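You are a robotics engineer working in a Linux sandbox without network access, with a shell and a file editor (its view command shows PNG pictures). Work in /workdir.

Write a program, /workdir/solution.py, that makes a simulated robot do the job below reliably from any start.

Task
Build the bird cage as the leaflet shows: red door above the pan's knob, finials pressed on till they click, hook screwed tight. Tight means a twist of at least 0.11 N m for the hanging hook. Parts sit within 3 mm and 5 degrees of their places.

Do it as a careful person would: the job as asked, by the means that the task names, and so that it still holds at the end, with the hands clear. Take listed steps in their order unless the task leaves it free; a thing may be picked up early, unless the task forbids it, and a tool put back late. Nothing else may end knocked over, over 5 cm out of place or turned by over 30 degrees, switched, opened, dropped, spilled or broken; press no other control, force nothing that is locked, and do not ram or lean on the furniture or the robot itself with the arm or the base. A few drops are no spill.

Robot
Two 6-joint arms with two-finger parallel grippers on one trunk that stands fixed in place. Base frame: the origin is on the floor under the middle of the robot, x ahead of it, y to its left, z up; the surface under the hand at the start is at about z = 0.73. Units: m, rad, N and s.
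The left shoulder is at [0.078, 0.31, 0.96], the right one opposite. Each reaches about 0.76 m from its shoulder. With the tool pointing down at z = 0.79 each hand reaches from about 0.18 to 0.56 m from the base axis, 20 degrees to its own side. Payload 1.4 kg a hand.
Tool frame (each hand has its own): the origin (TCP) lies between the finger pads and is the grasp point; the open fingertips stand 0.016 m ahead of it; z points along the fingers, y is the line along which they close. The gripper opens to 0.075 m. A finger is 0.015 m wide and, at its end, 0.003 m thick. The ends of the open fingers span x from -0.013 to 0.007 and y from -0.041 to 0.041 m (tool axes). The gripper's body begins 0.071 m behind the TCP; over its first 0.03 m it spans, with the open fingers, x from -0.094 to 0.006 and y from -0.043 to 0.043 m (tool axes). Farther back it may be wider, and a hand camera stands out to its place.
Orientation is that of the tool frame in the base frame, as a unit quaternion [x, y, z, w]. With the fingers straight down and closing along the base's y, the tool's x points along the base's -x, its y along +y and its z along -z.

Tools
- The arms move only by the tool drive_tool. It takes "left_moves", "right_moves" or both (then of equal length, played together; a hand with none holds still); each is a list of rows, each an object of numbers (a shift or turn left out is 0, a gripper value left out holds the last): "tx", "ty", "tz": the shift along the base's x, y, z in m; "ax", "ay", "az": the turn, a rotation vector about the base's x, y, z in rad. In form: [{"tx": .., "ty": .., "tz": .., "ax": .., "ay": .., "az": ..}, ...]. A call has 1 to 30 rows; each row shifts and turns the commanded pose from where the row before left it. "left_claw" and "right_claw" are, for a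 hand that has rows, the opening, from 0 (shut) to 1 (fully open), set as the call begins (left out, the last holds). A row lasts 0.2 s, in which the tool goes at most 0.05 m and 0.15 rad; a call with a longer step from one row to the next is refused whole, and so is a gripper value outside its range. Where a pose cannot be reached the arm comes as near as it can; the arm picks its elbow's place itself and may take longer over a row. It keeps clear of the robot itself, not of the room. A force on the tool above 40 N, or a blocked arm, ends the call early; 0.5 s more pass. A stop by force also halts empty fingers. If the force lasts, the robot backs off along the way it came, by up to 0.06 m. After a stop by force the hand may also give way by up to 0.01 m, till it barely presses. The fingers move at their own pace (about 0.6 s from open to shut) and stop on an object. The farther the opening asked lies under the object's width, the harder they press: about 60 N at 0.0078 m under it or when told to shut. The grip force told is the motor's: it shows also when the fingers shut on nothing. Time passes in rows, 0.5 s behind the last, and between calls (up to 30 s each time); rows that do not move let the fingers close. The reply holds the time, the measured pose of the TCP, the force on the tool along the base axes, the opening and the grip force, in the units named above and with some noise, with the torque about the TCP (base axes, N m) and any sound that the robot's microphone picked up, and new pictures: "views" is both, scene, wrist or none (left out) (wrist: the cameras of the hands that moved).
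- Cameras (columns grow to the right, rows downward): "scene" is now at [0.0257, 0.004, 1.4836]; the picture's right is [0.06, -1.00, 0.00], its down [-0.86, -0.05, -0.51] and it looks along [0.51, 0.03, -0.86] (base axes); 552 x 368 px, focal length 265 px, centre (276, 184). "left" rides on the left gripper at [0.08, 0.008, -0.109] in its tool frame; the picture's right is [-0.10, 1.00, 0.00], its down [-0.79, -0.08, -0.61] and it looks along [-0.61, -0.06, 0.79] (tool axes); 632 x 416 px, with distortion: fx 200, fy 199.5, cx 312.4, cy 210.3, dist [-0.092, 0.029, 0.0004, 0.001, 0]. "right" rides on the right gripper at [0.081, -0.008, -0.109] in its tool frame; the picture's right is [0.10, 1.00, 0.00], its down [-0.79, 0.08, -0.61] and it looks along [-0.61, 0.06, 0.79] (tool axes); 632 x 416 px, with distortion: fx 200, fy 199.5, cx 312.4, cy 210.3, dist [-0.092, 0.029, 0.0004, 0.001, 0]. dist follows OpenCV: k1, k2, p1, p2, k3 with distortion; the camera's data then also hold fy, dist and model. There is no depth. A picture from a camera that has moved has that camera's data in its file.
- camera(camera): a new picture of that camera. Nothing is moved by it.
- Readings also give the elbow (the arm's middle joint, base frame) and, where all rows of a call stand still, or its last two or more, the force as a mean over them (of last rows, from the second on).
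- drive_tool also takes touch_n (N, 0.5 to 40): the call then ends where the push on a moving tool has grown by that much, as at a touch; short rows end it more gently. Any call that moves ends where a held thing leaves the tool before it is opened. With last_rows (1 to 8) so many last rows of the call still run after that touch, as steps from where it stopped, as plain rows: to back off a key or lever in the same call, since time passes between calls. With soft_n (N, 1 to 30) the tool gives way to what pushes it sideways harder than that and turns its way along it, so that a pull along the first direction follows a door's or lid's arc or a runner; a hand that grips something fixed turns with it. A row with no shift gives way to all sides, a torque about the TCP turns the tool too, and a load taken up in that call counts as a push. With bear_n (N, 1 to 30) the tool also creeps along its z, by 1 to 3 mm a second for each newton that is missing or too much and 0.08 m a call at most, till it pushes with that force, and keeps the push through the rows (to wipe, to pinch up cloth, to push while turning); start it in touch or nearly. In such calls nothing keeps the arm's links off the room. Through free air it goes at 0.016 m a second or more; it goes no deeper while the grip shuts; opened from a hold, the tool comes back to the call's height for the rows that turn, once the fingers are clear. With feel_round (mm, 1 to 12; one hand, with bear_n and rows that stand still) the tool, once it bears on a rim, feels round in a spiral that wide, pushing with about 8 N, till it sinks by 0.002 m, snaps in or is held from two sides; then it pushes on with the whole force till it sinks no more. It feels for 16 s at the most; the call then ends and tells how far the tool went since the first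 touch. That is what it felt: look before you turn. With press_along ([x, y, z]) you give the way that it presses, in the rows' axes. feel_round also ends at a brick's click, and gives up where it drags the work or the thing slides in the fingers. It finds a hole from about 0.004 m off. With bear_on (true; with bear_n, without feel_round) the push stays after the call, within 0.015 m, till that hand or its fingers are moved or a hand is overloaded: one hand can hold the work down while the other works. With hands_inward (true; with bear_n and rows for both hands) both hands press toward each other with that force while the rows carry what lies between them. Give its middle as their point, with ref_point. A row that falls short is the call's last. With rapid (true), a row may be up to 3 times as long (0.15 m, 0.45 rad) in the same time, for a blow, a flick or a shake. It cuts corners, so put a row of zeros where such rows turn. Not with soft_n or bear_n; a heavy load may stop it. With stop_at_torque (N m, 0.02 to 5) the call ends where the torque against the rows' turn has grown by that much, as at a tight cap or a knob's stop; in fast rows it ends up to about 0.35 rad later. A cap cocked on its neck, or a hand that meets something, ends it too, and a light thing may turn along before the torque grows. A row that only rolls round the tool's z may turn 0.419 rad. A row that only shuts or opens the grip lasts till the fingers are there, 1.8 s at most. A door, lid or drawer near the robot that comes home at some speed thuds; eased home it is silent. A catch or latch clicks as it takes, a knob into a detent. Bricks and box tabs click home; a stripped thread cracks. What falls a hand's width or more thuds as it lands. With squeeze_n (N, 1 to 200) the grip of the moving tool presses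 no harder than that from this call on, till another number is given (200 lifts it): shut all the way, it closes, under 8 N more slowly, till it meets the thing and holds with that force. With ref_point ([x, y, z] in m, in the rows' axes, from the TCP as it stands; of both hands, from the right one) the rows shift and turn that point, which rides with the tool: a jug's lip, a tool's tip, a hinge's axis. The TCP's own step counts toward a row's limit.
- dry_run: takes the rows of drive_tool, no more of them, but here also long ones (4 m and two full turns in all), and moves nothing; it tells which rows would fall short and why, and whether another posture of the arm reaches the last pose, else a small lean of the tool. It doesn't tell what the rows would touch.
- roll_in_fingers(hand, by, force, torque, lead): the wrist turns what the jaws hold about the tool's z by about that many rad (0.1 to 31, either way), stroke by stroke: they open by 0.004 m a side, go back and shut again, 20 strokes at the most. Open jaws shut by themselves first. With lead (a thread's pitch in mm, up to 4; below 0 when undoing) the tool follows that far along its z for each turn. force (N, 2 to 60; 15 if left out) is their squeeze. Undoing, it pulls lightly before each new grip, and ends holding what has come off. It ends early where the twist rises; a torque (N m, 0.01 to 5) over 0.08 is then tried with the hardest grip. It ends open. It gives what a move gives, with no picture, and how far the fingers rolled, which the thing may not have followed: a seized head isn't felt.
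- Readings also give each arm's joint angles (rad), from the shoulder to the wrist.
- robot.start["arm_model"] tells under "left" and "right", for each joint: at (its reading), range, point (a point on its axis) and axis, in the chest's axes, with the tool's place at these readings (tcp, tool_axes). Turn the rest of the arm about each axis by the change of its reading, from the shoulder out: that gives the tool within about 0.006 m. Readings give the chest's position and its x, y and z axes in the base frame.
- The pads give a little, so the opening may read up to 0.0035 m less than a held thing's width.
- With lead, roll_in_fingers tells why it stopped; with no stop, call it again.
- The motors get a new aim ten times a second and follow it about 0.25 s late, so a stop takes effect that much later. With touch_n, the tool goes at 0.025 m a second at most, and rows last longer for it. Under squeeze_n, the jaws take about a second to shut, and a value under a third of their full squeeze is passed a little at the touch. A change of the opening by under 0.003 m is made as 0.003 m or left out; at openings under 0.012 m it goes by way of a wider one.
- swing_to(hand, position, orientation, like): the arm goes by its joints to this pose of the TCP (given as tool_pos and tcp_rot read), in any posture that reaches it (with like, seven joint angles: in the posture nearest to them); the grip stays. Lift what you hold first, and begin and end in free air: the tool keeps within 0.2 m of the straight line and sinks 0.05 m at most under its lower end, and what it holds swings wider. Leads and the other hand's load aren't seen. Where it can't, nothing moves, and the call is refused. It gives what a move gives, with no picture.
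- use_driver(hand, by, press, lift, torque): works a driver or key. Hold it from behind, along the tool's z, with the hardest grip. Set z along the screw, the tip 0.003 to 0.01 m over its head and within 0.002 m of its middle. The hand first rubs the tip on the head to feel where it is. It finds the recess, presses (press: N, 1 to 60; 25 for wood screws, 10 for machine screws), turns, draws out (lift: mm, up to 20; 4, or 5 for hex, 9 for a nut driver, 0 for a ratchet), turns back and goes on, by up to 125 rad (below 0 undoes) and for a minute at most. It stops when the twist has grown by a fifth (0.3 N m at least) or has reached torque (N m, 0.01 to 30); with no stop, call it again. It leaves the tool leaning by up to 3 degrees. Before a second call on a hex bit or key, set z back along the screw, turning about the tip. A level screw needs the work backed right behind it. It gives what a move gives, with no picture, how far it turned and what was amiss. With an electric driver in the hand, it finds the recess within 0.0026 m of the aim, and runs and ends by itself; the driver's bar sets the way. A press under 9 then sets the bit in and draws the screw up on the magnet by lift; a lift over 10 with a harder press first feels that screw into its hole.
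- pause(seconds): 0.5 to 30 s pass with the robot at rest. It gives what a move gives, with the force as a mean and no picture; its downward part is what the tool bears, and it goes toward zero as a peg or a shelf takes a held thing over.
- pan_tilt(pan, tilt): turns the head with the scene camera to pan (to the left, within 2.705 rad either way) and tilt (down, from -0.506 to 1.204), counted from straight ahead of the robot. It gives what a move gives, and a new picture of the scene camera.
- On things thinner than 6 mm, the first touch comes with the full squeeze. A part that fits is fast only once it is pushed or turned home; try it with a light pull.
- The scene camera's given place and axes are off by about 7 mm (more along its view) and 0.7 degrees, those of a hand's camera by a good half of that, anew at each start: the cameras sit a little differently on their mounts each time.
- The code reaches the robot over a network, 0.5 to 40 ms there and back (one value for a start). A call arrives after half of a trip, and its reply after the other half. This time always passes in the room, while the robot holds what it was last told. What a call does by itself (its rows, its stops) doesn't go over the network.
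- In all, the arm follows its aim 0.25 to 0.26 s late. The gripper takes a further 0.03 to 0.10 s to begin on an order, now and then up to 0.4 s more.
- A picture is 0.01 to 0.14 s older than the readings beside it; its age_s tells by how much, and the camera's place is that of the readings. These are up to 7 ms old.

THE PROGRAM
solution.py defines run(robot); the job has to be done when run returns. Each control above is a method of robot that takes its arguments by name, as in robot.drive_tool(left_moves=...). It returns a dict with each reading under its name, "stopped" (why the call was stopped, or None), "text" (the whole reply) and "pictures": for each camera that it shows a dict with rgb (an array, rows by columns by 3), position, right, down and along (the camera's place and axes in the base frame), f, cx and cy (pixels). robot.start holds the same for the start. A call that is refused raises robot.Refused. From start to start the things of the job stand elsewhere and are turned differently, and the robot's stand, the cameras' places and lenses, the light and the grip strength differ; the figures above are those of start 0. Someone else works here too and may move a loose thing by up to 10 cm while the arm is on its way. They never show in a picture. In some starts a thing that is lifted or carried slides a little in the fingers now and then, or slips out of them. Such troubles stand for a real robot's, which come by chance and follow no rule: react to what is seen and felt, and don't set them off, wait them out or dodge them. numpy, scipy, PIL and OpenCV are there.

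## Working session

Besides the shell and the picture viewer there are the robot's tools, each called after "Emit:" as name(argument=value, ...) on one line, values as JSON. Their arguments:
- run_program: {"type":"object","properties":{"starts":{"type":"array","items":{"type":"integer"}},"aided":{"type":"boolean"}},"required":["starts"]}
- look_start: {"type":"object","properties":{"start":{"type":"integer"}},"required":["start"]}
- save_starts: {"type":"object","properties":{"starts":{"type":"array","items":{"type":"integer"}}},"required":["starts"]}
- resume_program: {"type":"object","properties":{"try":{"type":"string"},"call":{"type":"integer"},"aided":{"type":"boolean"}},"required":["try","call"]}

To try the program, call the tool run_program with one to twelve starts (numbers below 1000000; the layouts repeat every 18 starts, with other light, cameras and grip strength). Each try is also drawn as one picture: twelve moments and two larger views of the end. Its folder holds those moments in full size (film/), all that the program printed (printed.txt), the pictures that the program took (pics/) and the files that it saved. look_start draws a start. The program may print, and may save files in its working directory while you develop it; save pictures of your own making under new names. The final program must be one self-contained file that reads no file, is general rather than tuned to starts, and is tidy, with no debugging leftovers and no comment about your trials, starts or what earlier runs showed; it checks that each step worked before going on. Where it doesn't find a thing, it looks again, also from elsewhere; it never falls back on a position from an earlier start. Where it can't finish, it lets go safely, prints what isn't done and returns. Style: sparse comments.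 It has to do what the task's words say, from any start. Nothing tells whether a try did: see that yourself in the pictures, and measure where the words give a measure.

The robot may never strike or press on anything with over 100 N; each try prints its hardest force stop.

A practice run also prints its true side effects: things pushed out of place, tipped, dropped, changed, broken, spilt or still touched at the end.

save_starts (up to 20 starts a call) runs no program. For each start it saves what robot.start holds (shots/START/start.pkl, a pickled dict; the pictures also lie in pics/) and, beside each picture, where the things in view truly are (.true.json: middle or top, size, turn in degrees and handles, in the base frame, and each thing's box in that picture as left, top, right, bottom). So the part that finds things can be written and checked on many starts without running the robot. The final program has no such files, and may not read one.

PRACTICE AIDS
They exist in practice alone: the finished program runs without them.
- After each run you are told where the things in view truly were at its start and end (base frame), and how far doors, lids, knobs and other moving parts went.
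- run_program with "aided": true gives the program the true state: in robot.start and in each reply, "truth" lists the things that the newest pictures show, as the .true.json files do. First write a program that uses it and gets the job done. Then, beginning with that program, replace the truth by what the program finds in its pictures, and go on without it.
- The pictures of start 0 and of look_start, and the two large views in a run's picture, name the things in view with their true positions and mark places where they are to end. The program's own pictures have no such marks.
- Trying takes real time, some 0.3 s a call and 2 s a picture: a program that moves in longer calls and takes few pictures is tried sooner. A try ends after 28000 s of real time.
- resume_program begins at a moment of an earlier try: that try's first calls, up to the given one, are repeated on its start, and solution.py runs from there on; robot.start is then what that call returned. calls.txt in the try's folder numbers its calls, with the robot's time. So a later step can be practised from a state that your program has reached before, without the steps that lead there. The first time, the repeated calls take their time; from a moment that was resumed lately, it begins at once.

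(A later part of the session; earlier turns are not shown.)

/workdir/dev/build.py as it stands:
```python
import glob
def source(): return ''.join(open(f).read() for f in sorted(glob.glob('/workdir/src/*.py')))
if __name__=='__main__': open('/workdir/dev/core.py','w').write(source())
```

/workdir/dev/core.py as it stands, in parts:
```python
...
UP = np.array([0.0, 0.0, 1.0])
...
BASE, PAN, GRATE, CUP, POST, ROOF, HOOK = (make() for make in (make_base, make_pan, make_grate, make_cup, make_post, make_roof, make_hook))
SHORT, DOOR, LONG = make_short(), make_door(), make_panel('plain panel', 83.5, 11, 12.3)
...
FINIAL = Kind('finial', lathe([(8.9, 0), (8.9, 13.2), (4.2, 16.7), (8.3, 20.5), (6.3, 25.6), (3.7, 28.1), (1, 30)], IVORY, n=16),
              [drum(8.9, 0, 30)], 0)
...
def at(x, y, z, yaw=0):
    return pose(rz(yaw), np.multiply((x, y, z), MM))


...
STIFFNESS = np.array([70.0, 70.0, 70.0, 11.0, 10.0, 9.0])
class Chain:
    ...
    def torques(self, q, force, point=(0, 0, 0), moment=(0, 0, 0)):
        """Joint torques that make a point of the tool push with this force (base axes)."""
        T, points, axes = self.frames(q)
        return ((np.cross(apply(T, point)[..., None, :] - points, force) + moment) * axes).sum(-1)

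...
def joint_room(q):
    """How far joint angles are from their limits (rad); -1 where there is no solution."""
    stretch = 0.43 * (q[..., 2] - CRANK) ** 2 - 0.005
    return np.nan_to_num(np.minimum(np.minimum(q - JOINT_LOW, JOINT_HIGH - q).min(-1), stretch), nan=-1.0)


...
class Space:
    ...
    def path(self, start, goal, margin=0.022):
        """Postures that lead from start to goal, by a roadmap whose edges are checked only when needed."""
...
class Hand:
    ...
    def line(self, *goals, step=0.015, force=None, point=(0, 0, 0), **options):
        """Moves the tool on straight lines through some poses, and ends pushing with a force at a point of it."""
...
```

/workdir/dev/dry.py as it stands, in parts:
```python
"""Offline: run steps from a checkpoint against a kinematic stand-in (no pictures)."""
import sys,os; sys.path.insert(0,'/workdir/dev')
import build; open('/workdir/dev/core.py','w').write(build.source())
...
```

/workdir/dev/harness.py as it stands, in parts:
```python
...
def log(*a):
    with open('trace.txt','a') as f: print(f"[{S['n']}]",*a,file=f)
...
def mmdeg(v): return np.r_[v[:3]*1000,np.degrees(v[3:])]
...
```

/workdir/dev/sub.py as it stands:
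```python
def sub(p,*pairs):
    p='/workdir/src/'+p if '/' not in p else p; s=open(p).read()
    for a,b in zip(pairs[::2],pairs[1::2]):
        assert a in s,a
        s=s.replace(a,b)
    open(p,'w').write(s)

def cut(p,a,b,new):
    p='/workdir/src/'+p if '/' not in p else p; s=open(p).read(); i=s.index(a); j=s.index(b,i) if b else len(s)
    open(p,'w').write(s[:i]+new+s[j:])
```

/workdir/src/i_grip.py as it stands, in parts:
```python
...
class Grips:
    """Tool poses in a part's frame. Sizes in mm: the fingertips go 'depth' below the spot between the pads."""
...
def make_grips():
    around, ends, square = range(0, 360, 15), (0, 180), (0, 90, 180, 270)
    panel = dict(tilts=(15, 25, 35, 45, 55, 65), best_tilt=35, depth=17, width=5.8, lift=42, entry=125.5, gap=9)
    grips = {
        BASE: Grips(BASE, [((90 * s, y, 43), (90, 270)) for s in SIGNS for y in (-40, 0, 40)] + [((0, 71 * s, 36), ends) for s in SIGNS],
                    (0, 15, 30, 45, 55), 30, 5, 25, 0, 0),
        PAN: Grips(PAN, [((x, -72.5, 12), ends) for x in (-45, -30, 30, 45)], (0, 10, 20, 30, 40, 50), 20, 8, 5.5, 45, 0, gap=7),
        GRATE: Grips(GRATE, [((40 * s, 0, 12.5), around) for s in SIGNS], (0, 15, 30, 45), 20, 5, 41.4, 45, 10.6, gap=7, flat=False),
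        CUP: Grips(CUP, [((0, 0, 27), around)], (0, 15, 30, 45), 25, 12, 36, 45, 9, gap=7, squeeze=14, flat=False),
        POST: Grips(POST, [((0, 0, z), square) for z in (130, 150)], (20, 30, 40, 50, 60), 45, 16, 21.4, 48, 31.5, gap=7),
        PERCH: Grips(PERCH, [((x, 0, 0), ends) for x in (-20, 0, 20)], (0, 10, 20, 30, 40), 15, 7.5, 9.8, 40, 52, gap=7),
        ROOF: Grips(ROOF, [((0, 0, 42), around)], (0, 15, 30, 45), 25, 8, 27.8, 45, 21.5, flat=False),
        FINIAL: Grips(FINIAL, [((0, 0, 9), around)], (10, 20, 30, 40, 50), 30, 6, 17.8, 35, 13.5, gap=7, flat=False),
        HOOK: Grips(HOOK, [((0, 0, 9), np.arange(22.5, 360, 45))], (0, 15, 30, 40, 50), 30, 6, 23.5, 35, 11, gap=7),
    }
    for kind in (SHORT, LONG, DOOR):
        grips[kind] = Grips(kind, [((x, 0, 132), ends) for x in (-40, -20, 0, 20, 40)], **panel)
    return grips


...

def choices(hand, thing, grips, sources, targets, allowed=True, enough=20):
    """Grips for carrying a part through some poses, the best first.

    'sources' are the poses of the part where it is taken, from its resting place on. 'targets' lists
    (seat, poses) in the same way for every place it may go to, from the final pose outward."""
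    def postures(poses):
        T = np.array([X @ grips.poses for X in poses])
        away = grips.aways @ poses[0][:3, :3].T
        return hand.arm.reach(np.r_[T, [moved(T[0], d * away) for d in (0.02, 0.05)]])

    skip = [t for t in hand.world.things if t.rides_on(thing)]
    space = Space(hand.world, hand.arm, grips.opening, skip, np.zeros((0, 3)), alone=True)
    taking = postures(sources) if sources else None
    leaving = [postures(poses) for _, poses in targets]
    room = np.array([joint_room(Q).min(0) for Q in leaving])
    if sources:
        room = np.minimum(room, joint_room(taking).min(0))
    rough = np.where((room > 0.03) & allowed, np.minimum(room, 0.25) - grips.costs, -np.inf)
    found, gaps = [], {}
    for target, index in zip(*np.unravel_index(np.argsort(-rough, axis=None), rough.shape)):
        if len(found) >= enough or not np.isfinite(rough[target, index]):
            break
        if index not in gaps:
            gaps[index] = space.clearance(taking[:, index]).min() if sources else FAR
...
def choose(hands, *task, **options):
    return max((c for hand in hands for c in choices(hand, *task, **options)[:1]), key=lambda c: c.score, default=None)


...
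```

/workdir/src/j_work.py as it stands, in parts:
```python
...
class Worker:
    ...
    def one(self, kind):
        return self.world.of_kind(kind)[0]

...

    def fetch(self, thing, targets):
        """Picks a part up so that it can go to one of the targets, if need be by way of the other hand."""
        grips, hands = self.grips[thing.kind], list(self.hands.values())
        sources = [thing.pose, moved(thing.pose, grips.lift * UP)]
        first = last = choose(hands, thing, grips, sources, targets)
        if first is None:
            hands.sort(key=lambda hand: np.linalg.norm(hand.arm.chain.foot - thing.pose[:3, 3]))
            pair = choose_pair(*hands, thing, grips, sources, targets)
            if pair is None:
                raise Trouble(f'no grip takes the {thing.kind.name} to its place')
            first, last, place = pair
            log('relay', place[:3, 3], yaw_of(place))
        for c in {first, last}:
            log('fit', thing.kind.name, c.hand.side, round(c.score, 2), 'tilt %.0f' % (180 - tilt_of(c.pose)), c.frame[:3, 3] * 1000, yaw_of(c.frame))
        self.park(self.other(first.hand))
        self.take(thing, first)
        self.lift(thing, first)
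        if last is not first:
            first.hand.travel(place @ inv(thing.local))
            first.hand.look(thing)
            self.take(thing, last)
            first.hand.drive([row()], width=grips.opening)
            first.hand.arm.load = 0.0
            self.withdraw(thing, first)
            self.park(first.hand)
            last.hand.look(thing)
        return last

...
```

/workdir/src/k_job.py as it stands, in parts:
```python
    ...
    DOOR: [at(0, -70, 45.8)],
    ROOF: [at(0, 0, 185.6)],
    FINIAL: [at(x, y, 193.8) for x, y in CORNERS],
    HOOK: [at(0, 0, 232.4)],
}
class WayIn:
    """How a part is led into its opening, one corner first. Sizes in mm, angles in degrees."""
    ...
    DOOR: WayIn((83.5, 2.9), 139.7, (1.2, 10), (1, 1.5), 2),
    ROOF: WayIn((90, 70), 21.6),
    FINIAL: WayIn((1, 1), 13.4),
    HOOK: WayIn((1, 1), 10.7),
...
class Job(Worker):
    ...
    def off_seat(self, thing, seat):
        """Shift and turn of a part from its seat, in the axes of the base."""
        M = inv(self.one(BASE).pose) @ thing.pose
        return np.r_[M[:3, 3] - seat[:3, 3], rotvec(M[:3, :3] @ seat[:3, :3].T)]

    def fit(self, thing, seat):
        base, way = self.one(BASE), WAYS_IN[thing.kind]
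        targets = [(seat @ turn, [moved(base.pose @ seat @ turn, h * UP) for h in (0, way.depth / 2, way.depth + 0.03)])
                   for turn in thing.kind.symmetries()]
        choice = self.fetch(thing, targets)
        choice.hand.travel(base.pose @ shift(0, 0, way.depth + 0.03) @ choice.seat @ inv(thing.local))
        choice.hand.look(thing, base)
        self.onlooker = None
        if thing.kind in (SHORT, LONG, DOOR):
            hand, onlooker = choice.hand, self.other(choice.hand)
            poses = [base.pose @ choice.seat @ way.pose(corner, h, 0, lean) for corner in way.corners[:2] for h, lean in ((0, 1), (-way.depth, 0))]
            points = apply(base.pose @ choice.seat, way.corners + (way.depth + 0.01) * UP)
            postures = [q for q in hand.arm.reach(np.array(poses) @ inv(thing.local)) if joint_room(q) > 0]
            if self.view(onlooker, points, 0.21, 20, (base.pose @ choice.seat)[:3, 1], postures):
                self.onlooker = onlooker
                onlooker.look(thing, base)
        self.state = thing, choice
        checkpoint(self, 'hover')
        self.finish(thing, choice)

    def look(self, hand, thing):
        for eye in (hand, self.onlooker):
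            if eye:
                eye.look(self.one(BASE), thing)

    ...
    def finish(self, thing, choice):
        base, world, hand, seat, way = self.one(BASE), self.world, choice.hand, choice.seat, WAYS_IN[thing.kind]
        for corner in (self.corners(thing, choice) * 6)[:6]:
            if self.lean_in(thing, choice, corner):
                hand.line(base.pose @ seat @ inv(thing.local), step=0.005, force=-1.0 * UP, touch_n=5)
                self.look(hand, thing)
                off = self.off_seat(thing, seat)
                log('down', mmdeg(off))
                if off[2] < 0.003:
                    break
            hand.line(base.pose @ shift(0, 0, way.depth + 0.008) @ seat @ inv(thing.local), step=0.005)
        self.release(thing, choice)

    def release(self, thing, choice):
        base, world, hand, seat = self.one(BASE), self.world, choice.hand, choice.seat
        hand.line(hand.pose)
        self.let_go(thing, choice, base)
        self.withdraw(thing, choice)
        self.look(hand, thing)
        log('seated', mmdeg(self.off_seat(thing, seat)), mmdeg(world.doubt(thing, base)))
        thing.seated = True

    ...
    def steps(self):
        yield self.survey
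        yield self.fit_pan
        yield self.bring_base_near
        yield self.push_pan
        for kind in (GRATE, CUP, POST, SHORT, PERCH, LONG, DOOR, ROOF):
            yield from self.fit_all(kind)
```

```bash
cd /workdir && python3 - <<'E'
import sys; sys.path.insert(0,'/workdir/dev')
from sub import *
sub('i_grip.py',"allowed=True, enough=20):","allowed=True, push=0.0, enough=20):",
"    room = np.array([joint_room(Q).min(0) for Q in leaving])\n","""    room = np.array([joint_room(np.r_[Q, Q[:1] + hand.arm.chain.torques(Q[:1], -push * UP) / STIFFNESS]).min(0) for Q in leaving])
""","FINIAL: Grips(FINIAL, [((0, 0, 9), around)], (10, 20, 30, 40, 50), 30, 6,","FINIAL: Grips(FINIAL, [((0, 0, 10), around)], (10, 20, 30, 40, 50), 15, 5.5,")
sub('j_work.py',"def fetch(self, thing, targets):","def fetch(self, thing, targets, **options):","choose(hands, thing, grips, sources, targets)","choose(hands, thing, grips, sources, targets, **options)")
sub('k_job.py',"at(0, 0, 185.6)","at(0, 0, 186.8)","at(x, y, 193.8)","at(x, y, 195)","at(0, 0, 232.4)","at(0, 0, 233.6)","(90, 70), 21.6)","(90, 70), 20.4)","WayIn((1, 1), 13.4)","WayIn((1, 1), 12.2)",
"        choice = self.fetch(thing, targets)\n        choice.hand.travel","        choice = self.fetch(thing, targets, push=30 * (thing.kind is FINIAL))\n        choice.hand.travel",
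"                if off[2] < 0.003:\n","                if thing.kind is FINIAL and self.press(thing, choice):\n                    break\n                if off[2] < 0.003:\n",
"    def release(",'''    def press(self, thing, choice):
        base, hand = self.one(BASE), choice.hand
        self.rig.heard, T = '', hand.pose
        for push in range(4, 33, 4):
            hand.line(T, force=-push * UP)
            log('  press', push, mmdeg(self.off_seat(thing, choice.seat)), hand.force, hand.torque * 100, (hand.arm.q - hand.goal) * 1000)
            if 'click' in self.rig.heard:
                break
        hand.line(T, force=0 * UP)
        self.look(hand, thing)
        log('  pressed', mmdeg(self.off_seat(thing, choice.seat)))
        return True

    def release(''',"LONG, DOOR, ROOF):","LONG, DOOR, ROOF, FINIAL):")
E
python3 dev/dry.py 012 413 | grep -v "^down\|^seated\|^perch";  echo "dict(stop=22,resume=('012_start22',413))" > dev/cfg.txt
```

```text
fit finial right -0.06 tilt 20 [ 0.  0. 10.] -59.99999999999999
-- step 18 0.3s rows 78
fit finial right -0.16 tilt 40 [ 0.  0. 10.] 14.999999999999998
-- step 19 0.4s rows 73
fit finial right -0.03 tilt 10 [ 0.  0. 10.] -90.00000000000001
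-- step 20 0.4s rows 85
fit finial right -0.08 tilt 20 [ 0.  0. 10.] -45.000000000000014
-- step 21 0.6s rows 76
```

Emit:
resume_program(try="012_start22", call=413, aided=true)

```text
start 22: the program ran to its end; ended at 801 s after 130 calls; force stops 0; side effects: none; picture: runs/013_start22/film.png
truly, at the start (base frame, m): cage base middle [0.544, 0.032, 0.753], turned -90.0 degrees; sliding pan middle [0.356, 0.019, 0.739], turned -1.0 degrees; floor grate middle [0.343, -0.203, 0.739], turned 78.0 degrees; feed cup middle [0.492, -0.453, 0.745], turned 63.0 degrees; feed cup middle [0.326, -0.435, 0.745], turned -89.0 degrees; grooved post middle [0.32, 0.407, 0.832], turned -98.0 degrees; grooved post middle [0.313, 0.356, 0.832], turned -98.0 degrees; grooved post middle [0.306, 0.304, 0.832], turned -98.0 degrees; grooved post middle [0.3, 0.253, 0.832], turned -98.0 degrees; door panel middle [0.574, 0.471, 0.807], turned -1.0 degrees; plain long panel middle [0.573, 0.419, 0.807], turned -1.0 degrees; short panel middle [0.572, 0.373, 0.807], turned -1.0 degrees; short panel middle [0.571, 0.321, 0.807], turned -1.0 degrees; perch middle [0.588, 0.231, 0.751], turned -113.0 degrees; perch middle [0.572, 0.194, 0.751], turned -113.0 degrees; cage roof middle [0.546, -0.223, 0.759], turned -81.0 degrees
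truly, at the end (base frame, m): cage base middle [0.382, 0.01, 0.753], turned -86.0 degrees; sliding pan middle [0.357, 0.01, 0.747], turned -86.0 degrees; floor grate middle [0.381, 0.01, 0.776], turned 94.0 degrees; feed cup middle [0.385, -0.03, 0.79], turned 81.0 degrees; feed cup middle [0.379, 0.05, 0.79], turned -43.0 degrees; grooved post middle [0.306, 0.096, 0.841], turned 94.0 degrees; grooved post middle [0.318, -0.084, 0.84], turned 93.0 degrees; grooved post middle [0.446, 0.105, 0.84], turned -176.0 degrees; grooved post middle [0.458, -0.075, 0.84], turned -176.0 degrees; door panel middle [0.312, 0.006, 0.845], turned -86.0 degrees; short panel middle [0.388, -0.073, 0.846], turned 4.0 degrees; short panel middle [0.376, 0.094, 0.845], turned -176.0 degrees; cage roof middle [0.381, 0.01, 0.946], turned -86.0 degrees; finial middle [0.458, -0.075, 0.94], turned 35.0 degrees; finial middle [0.446, 0.105, 0.94], turned -41.0 degrees; finial middle [0.318, -0.084, 0.94], turned 48.0 degrees
```

```bash
cd /workdir && grep -v "drive_tool" runs/013_start22/trace.txt | cut -c1-190 | head -70; grep "stopped\|heard\|click\|thud" runs/013_start22/trace.txt | cut -c1-220
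```

```text
[413] fit finial right -0.06 tilt 20 [ 0.  0. 10.] -59.99999999999999
[415] see right inn 0.5 0.07 strip:0.61/139 [-0.  0.  0. -0.  0. -0.] finial:1.00/26 [-0. -0.  0.  0. -0. -0.]
[417] see right inn 0.4 0.03 finial:0.86/28 [-0. -0.  0. -0.  0. -0.]
[421] see right inn 0.5 0.14 finial:0.38/27 [ 0.1 -0.1  0.1 -0.1 -0.   0.1]
[423] see right inn 1.0 0.33 finial:0.10/24 [ 0. -0.  0. -0. -0. -0.] base:0.73/59 [-0. -0. -0. -0.  0. -0.]
[423] == checkpoint hover real 447
[425] see right inn 0.4 0.10 base:0.76/72 [ 0. -0. -0.  0.  0. -0.] finial:0.17/27 [-0.  0. -0.  0. -0. -0.]
[425]    hover [-1. -1.] [ 0.3 -0.1  4.1] [ 0.5  0.1 -0.1] [ 0.2  0.3 -0.8]
[426]    dip [ 0.  -0.6 -3.4] [0.2 0.1 0.1] [1.5 0.6 0.3]
[428] see right inn 0.4 0.09 base:0.72/75 [ 0. -0.  0.  0.  0. -0.] finial:0.11/26 [-0.  0.  0.  0.  0. -0.]
[428]    seen [-0.4 -0.8 -8. ] [ 0.3 -0.   0. ] [-0.8 -1.3 -1. ]
[430] see right inn 0.5 0.09 base:0.76/75 [ 0. -0. -0. -0.  0. -0.] finial:0.07/27 [ 0. -0.  0. -0. -0. -0.]
[430] down [-0.2  0.8  2.4  0.1  0.  -0. ]
[431]   press 4 [ 0.5 -0.3  1.  -0.3 -0.1 -0.1] [ 0.9 -0.3  4.6] [ 3.  0. -5.] [-0.7  1.2  2.6  2.5  0.8 -0. ]
[432]   press 8 [-0.2 -1.   0.2 -0.3 -0.3  0.1] [0.9 0.8 8.6] [ 5. -1.  2.] [ 2.6  1.1  5.7  0.7 -2.2  0. ]
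[433]   press 12 [ 0.2 -1.5 -1.2 -0.6 -0.3 -0.2] [-0.2 -0.5 12.8] [ 6. -2. -1.] [ 1.8  3.2  7.6  0.5 -1.7  4.1]
[434]   press 16 [ 1.  -1.8 -3.4 -0.8 -0.4 -0.1] [ 1.  -0.7 16.8] [ 8. -9. -1.] [ 0.6  6.3 10.5 -0.3 -1.8  2.1]
[435]   press 20 [ 1.4 -2.7 -4.3 -0.9 -0.5 -0.1] [-1.3 -2.3 21. ] [ 8. -4. -1.] [ 0.7  5.6 14.7 -0.7 -1.8  2. ]
[436]   press 24 [ 1.2 -5.  -7.  -1.5 -0.6 -0. ] [-0.7 -1.6 23.2] [ 10. -12.   0.] [ 2.4  8.3 20.2  1.   0.5  2.2]
[437]   press 28 [  1.1  -5.6 -11.6  -2.1  -0.8  -0.1] [ 0.3 -1.4 27.6] [ 14. -14.   0.] [ 2.6 19.2 20.4  1.2  1.5  4.2]
[438]   press 32 [  1.3  -5.8 -12.7  -2.3  -0.8  -0. ] [-0.7 -0.6 30.4] [ 14. -19.   1.] [ 1.8 20.7 21.9  0.4  3.2  2. ]
[440] see right inn 0.1 0.07 base:0.75/78 [-0. -0.  0. -0.  0.  0.] finial:0.07/24 [ 0. -0. -0. -0. -0. -0.]
[440]   pressed [ 0.7  0.7  0.7 -0.3 -0.3 -0.2]
[444] see right inn 1.1 0.18 base:0.90/71 [-0. -0. -0. -0.  0. -0.] finial:0.54/28 [ 1.1  0.4  0.1 -0.1  0.2  0. ]
[444] seated [ 1.9  0.7  0.9 -0.2 -0.4 -0.4] [0.7 0.8 0.9 1.  0.8 1. ]
[444] == checkpoint step 18 done real 514
[444] fit finial right -0.14 tilt 40 [ 0.  0. 10.] 14.999999999999998
[446] see right inn 2.0 0.47 strip:0.52/122 [-0.3 -0.2 -0.  -0.  -0.  -0. ] finial:0.80/19 [ 0. -0.  0. -0. -0.  0.]
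[448] see right inn 0.4 0.19 finial:0.51/36 [-0.  0.  0.  0.  0. -0.]
[452] see right inn 0.7 0.14 finial:0.23/36 [-0.2 -0.   0.1  0.  -0.  -0.1]
[454] see right inn 1.2 0.23 finial:0.05/36 [ 0.1  0.   0.   0.  -0.  -0. ] base:0.00/0 [ 0. -0. -0. -0.  0. -0.]
[454] == checkpoint hover real 534
[456] see right inn 0.4 0.04 base:0.00/0 [ 0. -0. -0.  0. -0. -0.] finial:0.02/31 [-0. -0. -0.  0.  0. -0.]
[456]    hover [-1. -1.] [0.1 0.8 5.5] [-0.2  0.1 -0.1] [-0.4 -1.  -0.4]
[457]    dip [ 0.7  0.  -6.6] [ 0.2  0.7 -0.1] [0.6 0.7 0.4]
[459] see right inn 0.3 0.03 base:0.00/0 [-0. -0. -0. -0. -0. -0.] finial:0.03/36 [-0. -0.  0.  0.  0. -0.]
[459]    seen [ -0.2   0.2 -10.5] [ 0.1  0.5 -0. ] [0.2 0.6 1.8]
[461] see right inn 0.0 0.00 base:0.00/0 [-1.3  0.4  0.3 -0.2 -0.1 -0.5] finial:0.03/36 [ 0. -0.  0.  0.  0. -0.]
[461] down [-0.8  0.8  1.7  0.2  0.4  0.5]
[462]   press 4 [ 1.  -0.1  0.6 -0.4  0.3  0.3] [-0.2 -0.9  5.8] [ 2.  2. -3.] [-2.7  0.2  0.2  7.5  3.1  3.1]
[463]   press 8 [ 0.7 -0.7 -1.2 -0.7  0.   0.3] [-0.8 -1.3  9.8] [4. 2. 2.] [-1.7  7.5 -8.5 16.8  3.1  3. ]
[464]   press 12 [-0.2 -1.6 -3.2 -1.   0.3  0.4] [ 0.2 -1.  14.5] [ 3. -3.  2.] [-2.   8.2 -0.8  8.1 10.   7. ]
[465]   press 16 [ 1.9 -2.5 -6.  -1.6 -0.2  0.5] [-2.7 -2.4 17.4] [  9. -10.  -1.] [-4.  14.4 -6.5 22.3 11.7  3. ]
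[466]   press 20 [ 3.2 -3.7 -9.6 -2.1 -0.6  0.7] [-1.2 -1.4 22.4] [ 11. -10.  -1.] [-5.1 19.9 -6.7 29.3 15.   0.1]
[467]   press 24 [  3.2  -5.6 -16.   -2.9  -1.    0.8] [-0.7 -2.2 25.3] [ 17. -21.   0.] [-4.2 30.6 -4.9 31.2 19.2  1.1]
[468]   press 28 [  3.7  -6.3 -17.8  -3.1  -1.1   0.9] [-2.8 -2.5 28.6] [ 22. -24.   0.] [-4.4 32.6 -3.3 32.8 20.6 -0. ]
[469]   press 32 [-1.2  0.3 -0.6 -0.8  0.8  1. ] [-1.4 -2.1  6.4] [-22.  -3.  -1.] [0. 0. 0. 0. 0. 0.]
[471] see right inn 1.1 0.16 base:0.00/0 [-0.1 -0.  -0.1  0.1 -0.   0.1] finial:0.02/36 [-0.  0.  0.  0.  0. -0.]
[471]   pressed [-0.3  0.3  0.8 -0.1  0.2  0.4]
[475] see right inn 0.5 0.11 base:0.00/0 [3.7 0.8 0.4 0.1 0.1 0.1] finial:0.30/23 [ 0.2 -0.1  0.2  0.   0.   0. ]
[475] seated [-0.7 -0.2  0.8 -0.3  0.1  0.5] [1.  0.8 0.7 0.8 1.  1. ]
[475] == checkpoint step 19 done real 605
[475] fit finial right -0.02 tilt 10 [ 0.  0. 10.] -90.00000000000001
[477] see right inn 1.4 0.33 strip:0.54/191 [-0. -0.  0. -0. -0.  0.] finial:0.94/28 [-0.1  0.   0.   0.   0.   0. ]
[479] see right inn 1.9 0.27 finial:0.86/27 [-0.  0.  0.  0.  0.  0.]
[483] see right inn 0.4 0.07 finial:0.43/30 [-0.1 -0.3  0.2 -0.  -0.   0. ]
[485] see right inn 0.8 0.32 finial:0.30/29 [-0. -0.  0. -0.  0. -0.] base:0.80/77 [-0.3  0.1 -0.1  0.1  0.1  0.1]
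[485] == checkpoint hover real 626
[487] see right inn 0.3 0.10 base:0.81/94 [-0.2 -0.2 -0.   0.   0.   0.1] finial:0.29/30 [ 0. -0. -0. -0. -0. -0.]
[487]    hover [-1. -1.] [-1.1  0.8  5.7] [-0.2  0.1  0. ] [ 1.2 -0.5  0.8]
[488]    dip [-0.5  0.1  0.3] [ 0.1 -0.   0.3] [-0.3  0.5  2.6]
[490] see right inn 0.5 0.15 base:0.80/96 [ 0. -0. -0.  0.  0.  0.] finial:0.30/30 [-0. -0. -0. -0.  0. -0.]
[490]    seen [-1.4  0.7  0.3] [-0.3 -0.2  0.3] [-0.5  0.6  6. ]
[493] see right inn 0.4 0.13 base:0.84/94 [-0. -0.  0.  0.  0.  0.] finial:0.32/30 [ 0. -0. -0. -0.  0. -0.]
[493]    hover [-1.  1.] [-0.7  0.3  4.9] [-0.1 -0.   0.1] [ 1.   1.7 -0.6]
[494]    dip [-0.4  1.3 -2.8] [ 0.5  0.1 -0.1] [ 0.   0.1 -0.6]
[496] see right inn 0.2 0.05 base:0.79/97 [-0.1 -0.1 -0.   0.   0.   0. ] finial:0.28/30 [ 0. -0. -0. -0.  0. -0.]
[496]    seen [-0.1  1.2 -9.1] [ 0.6  0.1 -0.1] [0.7 0.9 0.5]
[498] see right inn 0.1 0.01 base:0.81/97 [-0. -0.  0.  0.  0.  0.] finial:0.26/30 [ 0. -0. -0. -0.  0. -0.]
[498] down [ 1.2 -1.1  2.7 -0.3 -0.5 -0.1]
[429] drive_tool r 3 {'touch_n': 5} t 663.7 F [-0.2, -1.1, 0.4] w 16.8 stopped in row 3 (right hand): the force on the tool changed by as much as was asked; the commanded pose now lies on the row's line, as far along as 
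[434] drive_tool r 2  t 667.9 F [1.0, -0.7, 16.8] w 16.8 heard: snap
[465] drive_tool r 3  t 705.6 F [-2.7, -2.4, 17.4] w 16.8 heard: snap
[469] drive_tool r 3  t 710.7 F [-1.4, -2.1, 6.4] w 16.8 stops so far: 1 stopped in row 3 (right hand): the arm was blocked; the commanded pose is now the measured one
[497] drive_tool r 3 {'touch_n': 5} t 746.1 F [-0.2, -0.3, -0.6] w 17.0 stops so far: 1 stopped in row 2 (right hand): the force on the tool changed by as much as was asked; the commanded pose now lies on the row's line,
[501] drive_tool r 2  t 749.4 F [0.6, -0.4, 10.6] w 17.0 heard: snap stops so far: 1
[533] drive_tool r 2  t 790.4 F [1.2, -0.2, 15.2] w 16.8 heard: snap stops so far: 1
```

```bash
cd /workdir && ls && wc -l src/*.py && cat dev/cfg.txt && cat solution.py && cat dev/harness.py
```

```text
dev
pics
runs
shots
solution.py
src
start0
v
  171 src/a_geo.py
  186 src/b_parts.py
  238 src/c_view.py
   88 src/d_arm.py
  267 src/e_world.py
  135 src/f_find.py
  101 src/g_plan.py
  123 src/h_hand.py
  124 src/i_grip.py
  216 src/j_work.py
  313 src/k_job.py
 1962 total
dict(stop=22,resume=('012_start22',413))
import sys
sys.path.insert(0,'/workdir/dev')
from harness import *
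CFG=eval(open('/workdir/dev/cfg.txt').read())
def run(robot):
    job=begin(robot,CFG.get('resume'))
    try:
        for k,step in enumerate(job.steps()):
            if k<getattr(job,'k',0): continue
            if k>=CFG.get('stop',99): break
            step(); job.k=k+1; checkpoint(job,f'step {k} done')
    except Exception:
        log(traceback.format_exc()); print(traceback.format_exc()[-400:])
"""Development wrapper: tracing, overlays, checkpoints."""
import sys,pickle,time,os,traceback,re
sys.path.insert(0,'/workdir/dev')
import core
from core import *
np.set_printoptions(suppress=True,linewidth=200,precision=1)
S=dict(n=0,pic=0,t0=time.time(),job=None,time=0)
def log(*a):
    with open('trace.txt','a') as f: print(f"[{S['n']}]",*a,file=f)
core.log=log
def mmdeg(v): return np.r_[v[:3]*1000,np.degrees(v[3:])]
core.mmdeg=mmdeg
def overlay(w,pic):
    raw=pic.raw; im=cv2.resize(raw[:,:,::-1],None,fx=2,fy=2,interpolation=cv2.INTER_CUBIC)
    im=(255*(im/255.)**0.8).astype(np.uint8); o=w.outline(pic,4)
    if len(o.uv):
        o.scan(4); a=o.agree(np.zeros(len(o.uv)))
        for uv,g in zip(o.uv,a): cv2.circle(im,tuple(np.round(((uv+.5)*2-.5)*8).astype(int)),5,(0,255,0) if g>.5 else (255,0,255),-1,cv2.LINE_AA,3)
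    return im if pic.camera=='scene' else im[::-1,::-1]
_pi=Picture.__init__
def pi(self,camera,data): _pi(self,camera,data); self.raw=data['rgb']; self.data={k:v for k,v in data.items()}
Picture.__init__=pi
_see=World.see
def see(self,pic,watch=()):
    before={t:t.local for t in self.things}; cam=self.camera_pose(pic)
    os.makedirs('ov',exist_ok=True)
    if S.get('keep'): pickle.dump((Dump.dumps((self,pic.camera,pic.data,watch))),open(f"ov/{S['n']}.pkl",'wb'))
    r=_see(self,pic,watch)
    e=mmdeg(untwist(inv(cam)@self.camera_pose(pic)))
    log('see',pic.camera,'inn %.1f %.2f'%(np.linalg.norm(e[:3]),np.linalg.norm(e[3:])),*[f"{t.kind.name}:{t.fit:.2f}/{t.points} {mmdeg(untwist(inv(before[t])@t.local))}" for t in watch])
    cv2.imwrite(f"ov/{S['n']}.jpg",overlay(self,pic),[1,88]); return r
World.see=see
_call=Rig.call
def call(self,name,**k):
    S['n']+=1; r=_call(self,name,**k); S['time']=r.get('time_s',S['time'])
    if 'truth' in r: S['truth']=r['truth']
    if name!='camera':
        h='left' if 'left_moves' in k or k.get('hand')=='left' else 'right'
        extra=[l for l in r['text'].split('\n') if not re.match(r'(time_s|left_|right_|chest|head pan|(left|right) joints allow)',l)]
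        log(name,h[0],len(k.get(h+'_moves',())),{a:(round(b,2) if isinstance(b,float) else b) for a,b in k.items() if 'moves' not in a and a!='views'} or '','t',S['time'],'F',r.get(h+'_force'),'w %.1f'%(1000*r.get(h+'_gripper_width',0)),*extra)
    return r
Rig.call=call
KINDS={k:v for k,v in vars(core).items() if isinstance(v,Kind)}
class Dump(pickle.Pickler):
    def persistent_id(self,o):
        if isinstance(o,Kind):
            for k,v in KINDS.items():
                if v is o: return k
        if isinstance(o,(Picture,)) or (S['job'] is not None and o is S['job'].rig.robot): return 'none'
    @staticmethod
    def dumps(o):
        import io; f=io.BytesIO(); Dump(f).dump(o); return f.getvalue()
class Load(pickle.Unpickler):
    def persistent_load(self,p): return KINDS.get(p)
    @staticmethod
    def loads(b):
        import io; return Load(io.BytesIO(b)).load()
def checkpoint(job,tag):
    os.makedirs('ck',exist_ok=True); rep=job.rig.reply; job.rig.reply=None; pat=job.patterns; job.patterns={}
    open(f"ck/{S['n']}.pkl",'wb').write(Dump.dumps((job,S['n'],tag))); job.rig.reply=rep; job.patterns=pat
    log('== checkpoint',tag,'real %.0f'%(time.time()-S['t0']))
core.checkpoint=checkpoint
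def fixup(job):
    for h in job.hands.values():
        if not hasattr(h,'goal'): h.goal,h.lead=h.arm.q.copy(),h.command-h.arm.q
        if not hasattr(h,'strain'): h.strain=np.zeros(6)
    if os.path.exists('/workdir/dev/fix.py'): exec(open('/workdir/dev/fix.py').read())
def begin(robot,resume=None):
    S['keep']=True
    if resume and robot.start.get('time_s',1)>0:
        job,S['n'],tag=Load.loads(open('/workdir/runs/%s/ck/%d.pkl'%resume,'rb').read()); job.rig.robot=robot; job.grips=make_grips(); fixup(job)
    else: job=Job(robot)
    S['job']=job; return job
```

```bash
cd /workdir && cat src/k_job.py
```

```text
# ---------------------------------------------------------------- the job

CORNERS = [(x, y) for y in (70, -70) for x in (90, -90)]
PAN_SEAT = at(0, -12.2, 7.2)
SEATS = {
    GRATE: [at(0, 0, 38)],
    CUP: [at(40 * s, 0, 45) for s in SIGNS],
    POST: [at(x, y, 14.2) for x, y in CORNERS],
    SHORT: [at(90 * s, 0, 45.8, 90 * s) for s in SIGNS],
    PERCH: [at(0, 28 * s, 137.1) for s in (1, -1)],
    LONG: [at(0, 70, 45.8)],
    DOOR: [at(0, -70, 45.8)],
    ROOF: [at(0, 0, 186.8)],
    FINIAL: [at(x, y, 195) for x, y in CORNERS],
    HOOK: [at(0, 0, 233.6)],
}


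class WayIn:
    """How a part is led into its opening, one corner first. Sizes in mm, angles in degrees."""

    def __init__(self, corner, depth, lean=(0, 0), back=(0, 0), dip=2, above=5):
        self.corners = QUARTERS * np.r_[corner, 0] * MM
        self.lean, self.back = np.radians(np.r_[lean, 0]), np.r_[back, 0] * MM
        self.depth, self.dip, self.above = np.multiply((depth, dip, above), MM)

    def pose(self, corner, height, back, lean):
        """The part in the frame of its seat."""
        side = np.sign(corner)
        return pose(rot(lean * np.cross(UP, side * self.lean)), corner - back * side * self.back + (self.depth + height) * UP) @ shift(*-corner)


QUARTERS = np.array([(a, b, 0) for a in SIGNS for b in SIGNS])
WAYS_IN = {
    GRATE: WayIn((76.2, 58.2), 7.8, (2.5, 3), (2, 2), 3),
    CUP: WayIn((11, 11), 9, (8.5, 8.5), (1.2, 1.2), 3),
    POST: WayIn((5.9, 5.9), 31.6, (9, 9), (2, 2), 2),
    SHORT: WayIn((63.5, 2.9), 139.7, (1.5, 10), (1, 1.5), 2),
    LONG: WayIn((83.5, 2.9), 139.7, (1.2, 10), (1, 1.5), 2),
    DOOR: WayIn((83.5, 2.9), 139.7, (1.2, 10), (1, 1.5), 2),
    ROOF: WayIn((90, 70), 20.4),
    FINIAL: WayIn((1, 1), 12.2),
    HOOK: WayIn((1, 1), 10.7),
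}


def level(M):
    return pose(rz(yaw_of(M)), (M[0, 3], M[1, 3], 0))


class Job(Worker):
    def room_for(self, kind, poses, skip):
        """Least distance between a part at these poses and the other things."""
        P = np.concatenate([apply(X, kind.points) for X in poses])
        P = P[P[:, 2] < TABLE_Z + 0.06][::2]
        obstacles = [(t.kind, t.pose) for t in self.world.things if t not in skip] + [(k, EYE) for k in self.world.fences]
        gap = FAR
        for other, M in obstacles:
            local = apply(inv(M), P)
            local = local[np.maximum(other.low - local, local - other.high).max(1) < gap]
            gap = min(gap, other.distance(local).min(initial=FAR))
        return gap

    def ease_of_work(self, B):
        """How far the joints stay from their limits while the cage is built at B."""
        left, right = (self.hands[side].arm for side in ('left', 'right'))

        def room(arm, kind, seats, heading=None):
            grips = self.grips[kind]
            G = grips.poses if heading is None else grips.poses[grips.frames[:, 0, 0] * heading > 0.5]
            T = np.array([B @ seat @ G for seat in seats])
            return np.minimum(*(joint_room(arm.reach(moved(T, h * UP))) for h in (0, grips.entry + 0.025))).max()

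        rooms = [room(left, POST, [seat]) for seat in SEATS[POST]] + [room(left, k, SEATS[k]) for k in (LONG, DOOR)]
        rooms += [room(right, FINIAL, [seat]) for seat in SEATS[FINIAL]] + [room(right, k, SEATS[k]) for k in (ROOF, HOOK)]
        rooms += [max(min(room(left, SHORT, [a], 1), room(right, SHORT, [b], -1)) for a, b in (SEATS[SHORT], SEATS[SHORT][::-1]))]
        return min(rooms) + 0.3 * np.mean(np.minimum(rooms, 0.4))

    def slide_base(self, route):
        """Grips a wall of the base and slides it over the table through some poses. False if no hand can."""
        base, world = self.one(BASE), self.world
        grips = self.grips[BASE]
        poses = [between(a, b, t) for a, b in zip([base.pose] + route, route) for t in (0.5, 1)]
        choice = choose(self.hands.values(), base, grips, [base.pose], [(None, poses[::-1])])
        if choice is None:
            return False
        hand = choice.hand
        self.park(self.other(hand))
        self.take(base, choice)
        hand.arm.load = 0.0
        held = inv(base.pose) @ hand.pose
        done = hand.line(*(X @ held for X in poses), step=0.008, force=0 * UP)
        for _ in range(2):
            hand.line(route[-1] @ held @ inv(hand.pose) @ hand.aimed, step=0.005, force=0 * UP)
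        hand.line(hand.pose, force=0 * UP)
        world.put(base, world.table, level(inv(world.table.pose) @ base.pose), spread(3, 3, 0.2, 0.1, 0.1, 2))
        hand.drive([row()], width=grips.opening)
        hand.look(base)
        self.withdraw(base, choice)
        hand.look(base)
        log('slid', done, mmdeg(untwist(inv(route[-1]) @ base.pose)))
        return True

    def bring_base_near(self):
        base = self.one(BASE)
        skip = [t for t in self.world.things if t.rides_on(base)]
        here, options = base.pose, []
        for x in np.arange(0.36, 0.5, 0.02):
            for y in np.arange(-0.08, 0.13, 0.02):
                for turn in (-15, 0, 15, 30):
                    B = pose(rz(turn - 90), (x, y, here[2, 3]))
                    if apply(B, BASE.mesh.corners)[:, 0].min() > self.front and self.room_for(BASE, [B], skip) > 0.015:
                        options.append((self.ease_of_work(B), B))
        options.sort(key=lambda o: -o[0])
        log('work poses', [(round(e, 2), B[:2, 3].round(2).tolist(), round(yaw_of(B))) for e, B in options[:4]])
        for _, B in options:
            for share in (0, 0.4, 0.7, 1):
                route = [pose(here[:3, :3], here[:3, 3] + (share * (B[0, 3] - here[0, 3]), 0, 0))] * (share > 0) + [B]
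                poses = [between(a, b, t) for a, b in zip([here] + route, route) for t in np.linspace(0.15, 1, 6)]
                if self.room_for(BASE, poses, skip) > 0.006 and self.slide_base(route):
                    return
        raise Trouble('the base cannot be brought within reach')

    def fit_pan(self):
        base, pan, world = self.one(BASE), self.one(PAN), self.world

        def drawn(out, up):
            return base.pose @ at(0, -out, up) @ PAN_SEAT

        targets = [(PAN_SEAT, [drawn(34, 1), drawn(95, 2), drawn(158, 3), drawn(158, 30)])]
        choice = self.fetch(pan, targets)
        hand = choice.hand
        hand.travel(drawn(158, 30) @ inv(pan.local))
        hand.look(pan, base)
        for out in (152, 146):
            hand.line(drawn(out, 3) @ inv(pan.local))
            hand.look(pan, base)
            log('pan off', mmdeg(untwist(inv(drawn(out, 3)) @ pan.pose)), mmdeg(world.doubt(pan, base)))
        for out in (110, 34):
            hand.line(drawn(out, 2 if out > 100 else 1) @ inv(pan.local), step=0.005, touch_n=6)
            hand.look(pan, base)
            log('pan off', mmdeg(untwist(inv(drawn(out, 0)) @ pan.pose)))
        self.let_go(pan, choice, base)
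        self.withdraw(pan, choice)
        hand.look(base, pan)

    def push_pan(self):
        base, pan, world = self.one(BASE), self.one(PAN), self.world
        poke = Grips(PAN, [((0, -106, 9), range(0, 360, 30))], (0, 15, 30, 45), 15, 6, 0, 0, 0, gap=0)
        choice = choose(self.hands.values(), pan, poke, [pan.pose], [(None, [base.pose @ at(0, 10, 0) @ PAN_SEAT])])
        hand = choice.hand
        self.park(self.other(hand))
        hand.travel(pan.pose @ moved(choice.pose, 0.04 * choice.away), width=0)
        hand.look(base, pan)
        hand.line(pan.pose @ choice.pose, step=0.008)
        start = hand.pose
        gap = PAN.distance(apply(inv(pan.pose) @ hand.pose, hand_balls(0)[:, :3])).min()
        way = gap + (inv(pan.pose) @ base.pose @ PAN_SEAT)[1, 3] + 0.004
        done = hand.line(moved(hand.pose, way * base.pose[:3, 1]), step=0.004, touch_n=6)
        log('push', gap, way, done, (hand.pose - start)[:3, 3] * 1000)
        world.shake(base, spread(2, 3, 0, 0, 0, 1))
        world.put(pan, base, PAN_SEAT, spread(2, 3, 0.3, 0.2, 0.2, 0.7))
        hand.line(moved(hand.pose, -0.01 * base.pose[:3, 1]), moved(hand.pose, 0.05 * UP - 0.025 * base.pose[:3, 1]))
        hand.look(base, pan)
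        log('pan off', mmdeg(untwist(inv(PAN_SEAT) @ pan.local)), mmdeg(world.doubt(pan, base)))
        pan.seated = base.seated = True

    def off_seat(self, thing, seat):
        """Shift and turn of a part from its seat, in the axes of the base."""
        M = inv(self.one(BASE).pose) @ thing.pose
        return np.r_[M[:3, 3] - seat[:3, 3], rotvec(M[:3, :3] @ seat[:3, :3].T)]

    def fit(self, thing, seat):
        base, way = self.one(BASE), WAYS_IN[thing.kind]
        targets = [(seat @ turn, [moved(base.pose @ seat @ turn, h * UP) for h in (0, way.depth / 2, way.depth + 0.03)])
                   for turn in thing.kind.symmetries()]
        choice = self.fetch(thing, targets, push=30 * (thing.kind is FINIAL))
        choice.hand.travel(base.pose @ shift(0, 0, way.depth + 0.03) @ choice.seat @ inv(thing.local))
        choice.hand.look(thing, base)
        self.onlooker = None
        if thing.kind in (SHORT, LONG, DOOR):
            hand, onlooker = choice.hand, self.other(choice.hand)
            poses = [base.pose @ choice.seat @ way.pose(corner, h, 0, lean) for corner in way.corners[:2] for h, lean in ((0, 1), (-way.depth, 0))]
            points = apply(base.pose @ choice.seat, way.corners + (way.depth + 0.01) * UP)
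            postures = [q for q in hand.arm.reach(np.array(poses) @ inv(thing.local)) if joint_room(q) > 0]
            if self.view(onlooker, points, 0.21, 20, (base.pose @ choice.seat)[:3, 1], postures):
                self.onlooker = onlooker
                onlooker.look(thing, base)
        self.state = thing, choice
        checkpoint(self, 'hover')
        self.finish(thing, choice)

    def look(self, hand, thing):
        for eye in (hand, self.onlooker):
            if eye:
                eye.look(self.one(BASE), thing)

    def corners(self, thing, choice):
        """Corners of a part that it can be led in with, the easiest first."""
        way, hand, base = WAYS_IN[thing.kind], choice.hand, self.one(BASE)
        space, found = Space(self.world, hand.arm, choice.grips.opening, [thing], np.zeros((0, 3))), []
        for corner in way.corners:
            Q = hand.arm.reach(np.array([base.pose @ choice.seat @ way.pose(corner, h, 0, 1) @ inv(thing.local) for h in (0.01, -0.004)]))
            if joint_room(Q).min() > 0.03:
                found.append((min(joint_room(Q).min(), 0.2) + 20 * min(space.clearance(Q).min(), 0.008), corner))
        return [corner for _, corner in sorted(found, key=lambda f: -f[0])]

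    def lean_in(self, thing, choice, corner):
        """Dips one corner of the part into the opening, slides it to the wall and sets the part upright."""
        base, hand, way = self.one(BASE), choice.hand, WAYS_IN[thing.kind]

        def tool(*state):
            return base.pose @ choice.seat @ way.pose(corner, *state) @ inv(thing.local)

        def lean_on(down, sideways, *states):
            force = (base.pose @ choice.seat)[:3, :3] @ unit(np.sign(corner) * way.back) * sideways - down * UP
            hand.line(*(tool(*state) for state in states), step=0.003, force=force, point=apply(thing.local, corner * (corner[0] < 0.05, 1, 1)))

        def tell(tag):
            M = inv(choice.seat) @ inv(base.pose) @ thing.pose
            p = (apply(M, corner) - corner - way.depth * UP) * 1000 * (np.sign(corner) + UP)
            log('  ', tag, p, np.degrees(rotvec(M[:3, :3])), hand.force)

        hand.line(tool(way.above, 1, 1), step=0.008)
        self.look(hand, thing)
        tell('hover %s' % np.sign(corner[:2]))
        lean_on(0.5, 0, (0.002, 1, 1), (-way.dip, 1, 1))
        tell('dip')
        if way.lean.any():
            lean_on(0.9, 0.7, (-way.dip, 0, 1))
            tell('slid')
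            lean_on(1.6, 0.3, *[(-way.dip - 0.004 * t, 0, 1 - t) for t in (1 / 3, 2 / 3, 1)])
            tell('up')
        lean_on(1, 0, (-way.dip - 0.004, 0, 0))
        self.look(hand, thing)
        tell('seen')
        lowest = inv(choice.seat) @ inv(base.pose) @ thing.pose
        return apply(lowest, way.corners)[:, 2].max() < way.depth - 0.002

    def finish(self, thing, choice):
        base, world, hand, seat, way = self.one(BASE), self.world, choice.hand, choice.seat, WAYS_IN[thing.kind]
        for corner in (self.corners(thing, choice) * 6)[:6]:
            if self.lean_in(thing, choice, corner):
                hand.line(base.pose @ seat @ inv(thing.local), step=0.005, force=-1.0 * UP, touch_n=5)
                self.look(hand, thing)
                off = self.off_seat(thing, seat)
                log('down', mmdeg(off))
                if thing.kind is FINIAL and self.press(thing, choice):
                    break
                if off[2] < 0.003:
                    break
            hand.line(base.pose @ shift(0, 0, way.depth + 0.008) @ seat @ inv(thing.local), step=0.005)
        self.release(thing, choice)

    def press(self, thing, choice):
        base, hand = self.one(BASE), choice.hand
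        self.rig.heard, T = '', hand.pose
        for push in range(4, 33, 4):
            hand.line(T, force=-push * UP)
            log('  press', push, mmdeg(self.off_seat(thing, choice.seat)), hand.force, hand.torque * 100, (hand.arm.q - hand.goal) * 1000)
            if 'click' in self.rig.heard:
                break
        hand.line(T, force=0 * UP)
        self.look(hand, thing)
        log('  pressed', mmdeg(self.off_seat(thing, choice.seat)))
        return True

    def release(self, thing, choice):
        base, world, hand, seat = self.one(BASE), self.world, choice.hand, choice.seat
        hand.line(hand.pose)
        self.let_go(thing, choice, base)
        self.withdraw(thing, choice)
        self.look(hand, thing)
        log('seated', mmdeg(self.off_seat(thing, seat)), mmdeg(world.doubt(thing, base)))
        thing.seated = True

    def fit_perch(self, thing, seat):
        """A perch is lowered past the top rails at an angle, then turned square over its cradles."""
        base = self.one(BASE)
        stations = {yaw: [shift(0, 0, h) @ seat for h in (0, 0.018)] + [at(0, 0, z, yaw) for z in (156, 185, 230)] for yaw in (-20, 20)}
        targets = [([X @ turn for X in way], [base.pose @ X @ turn for X in way]) for way in stations.values() for turn in PERCH.symmetries()]
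        choice, self.onlooker = self.fetch(thing, targets), None
        hand, way = choice.hand, choice.seat
        choice.seat = way[0]

        def tool(X):
            return base.pose @ X @ inv(thing.local)

        hand.travel(tool(way[4]))
        hand.look(thing, base)
        for X in (shift(0, 0, 0.012) @ way[3], way[2], way[1]):
            hand.line(tool(X), step=0.005, touch_n=5)
            hand.look(thing, base)
            log('perch', mmdeg(self.off_seat(thing, X)))
        hand.line(tool(way[0]), step=0.004, force=-0.7 * UP)
        hand.look(thing, base)
        log('down', mmdeg(self.off_seat(thing, way[0])))
        self.release(thing, choice)

    def fit_all(self, kind):
        fit = self.fit_perch if kind is PERCH else self.fit
        for seat in SEATS[kind]:
            yield lambda seat=seat: fit(min((t for t in self.world.of_kind(kind) if not t.seated), key=lambda t: abs(t.pose[1, 3])), seat)

    def steps(self):
        yield self.survey
        yield self.fit_pan
        yield self.bring_base_near
        yield self.push_pan
        for kind in (GRATE, CUP, POST, SHORT, PERCH, LONG, DOOR, ROOF, FINIAL):
            yield from self.fit_all(kind)
```

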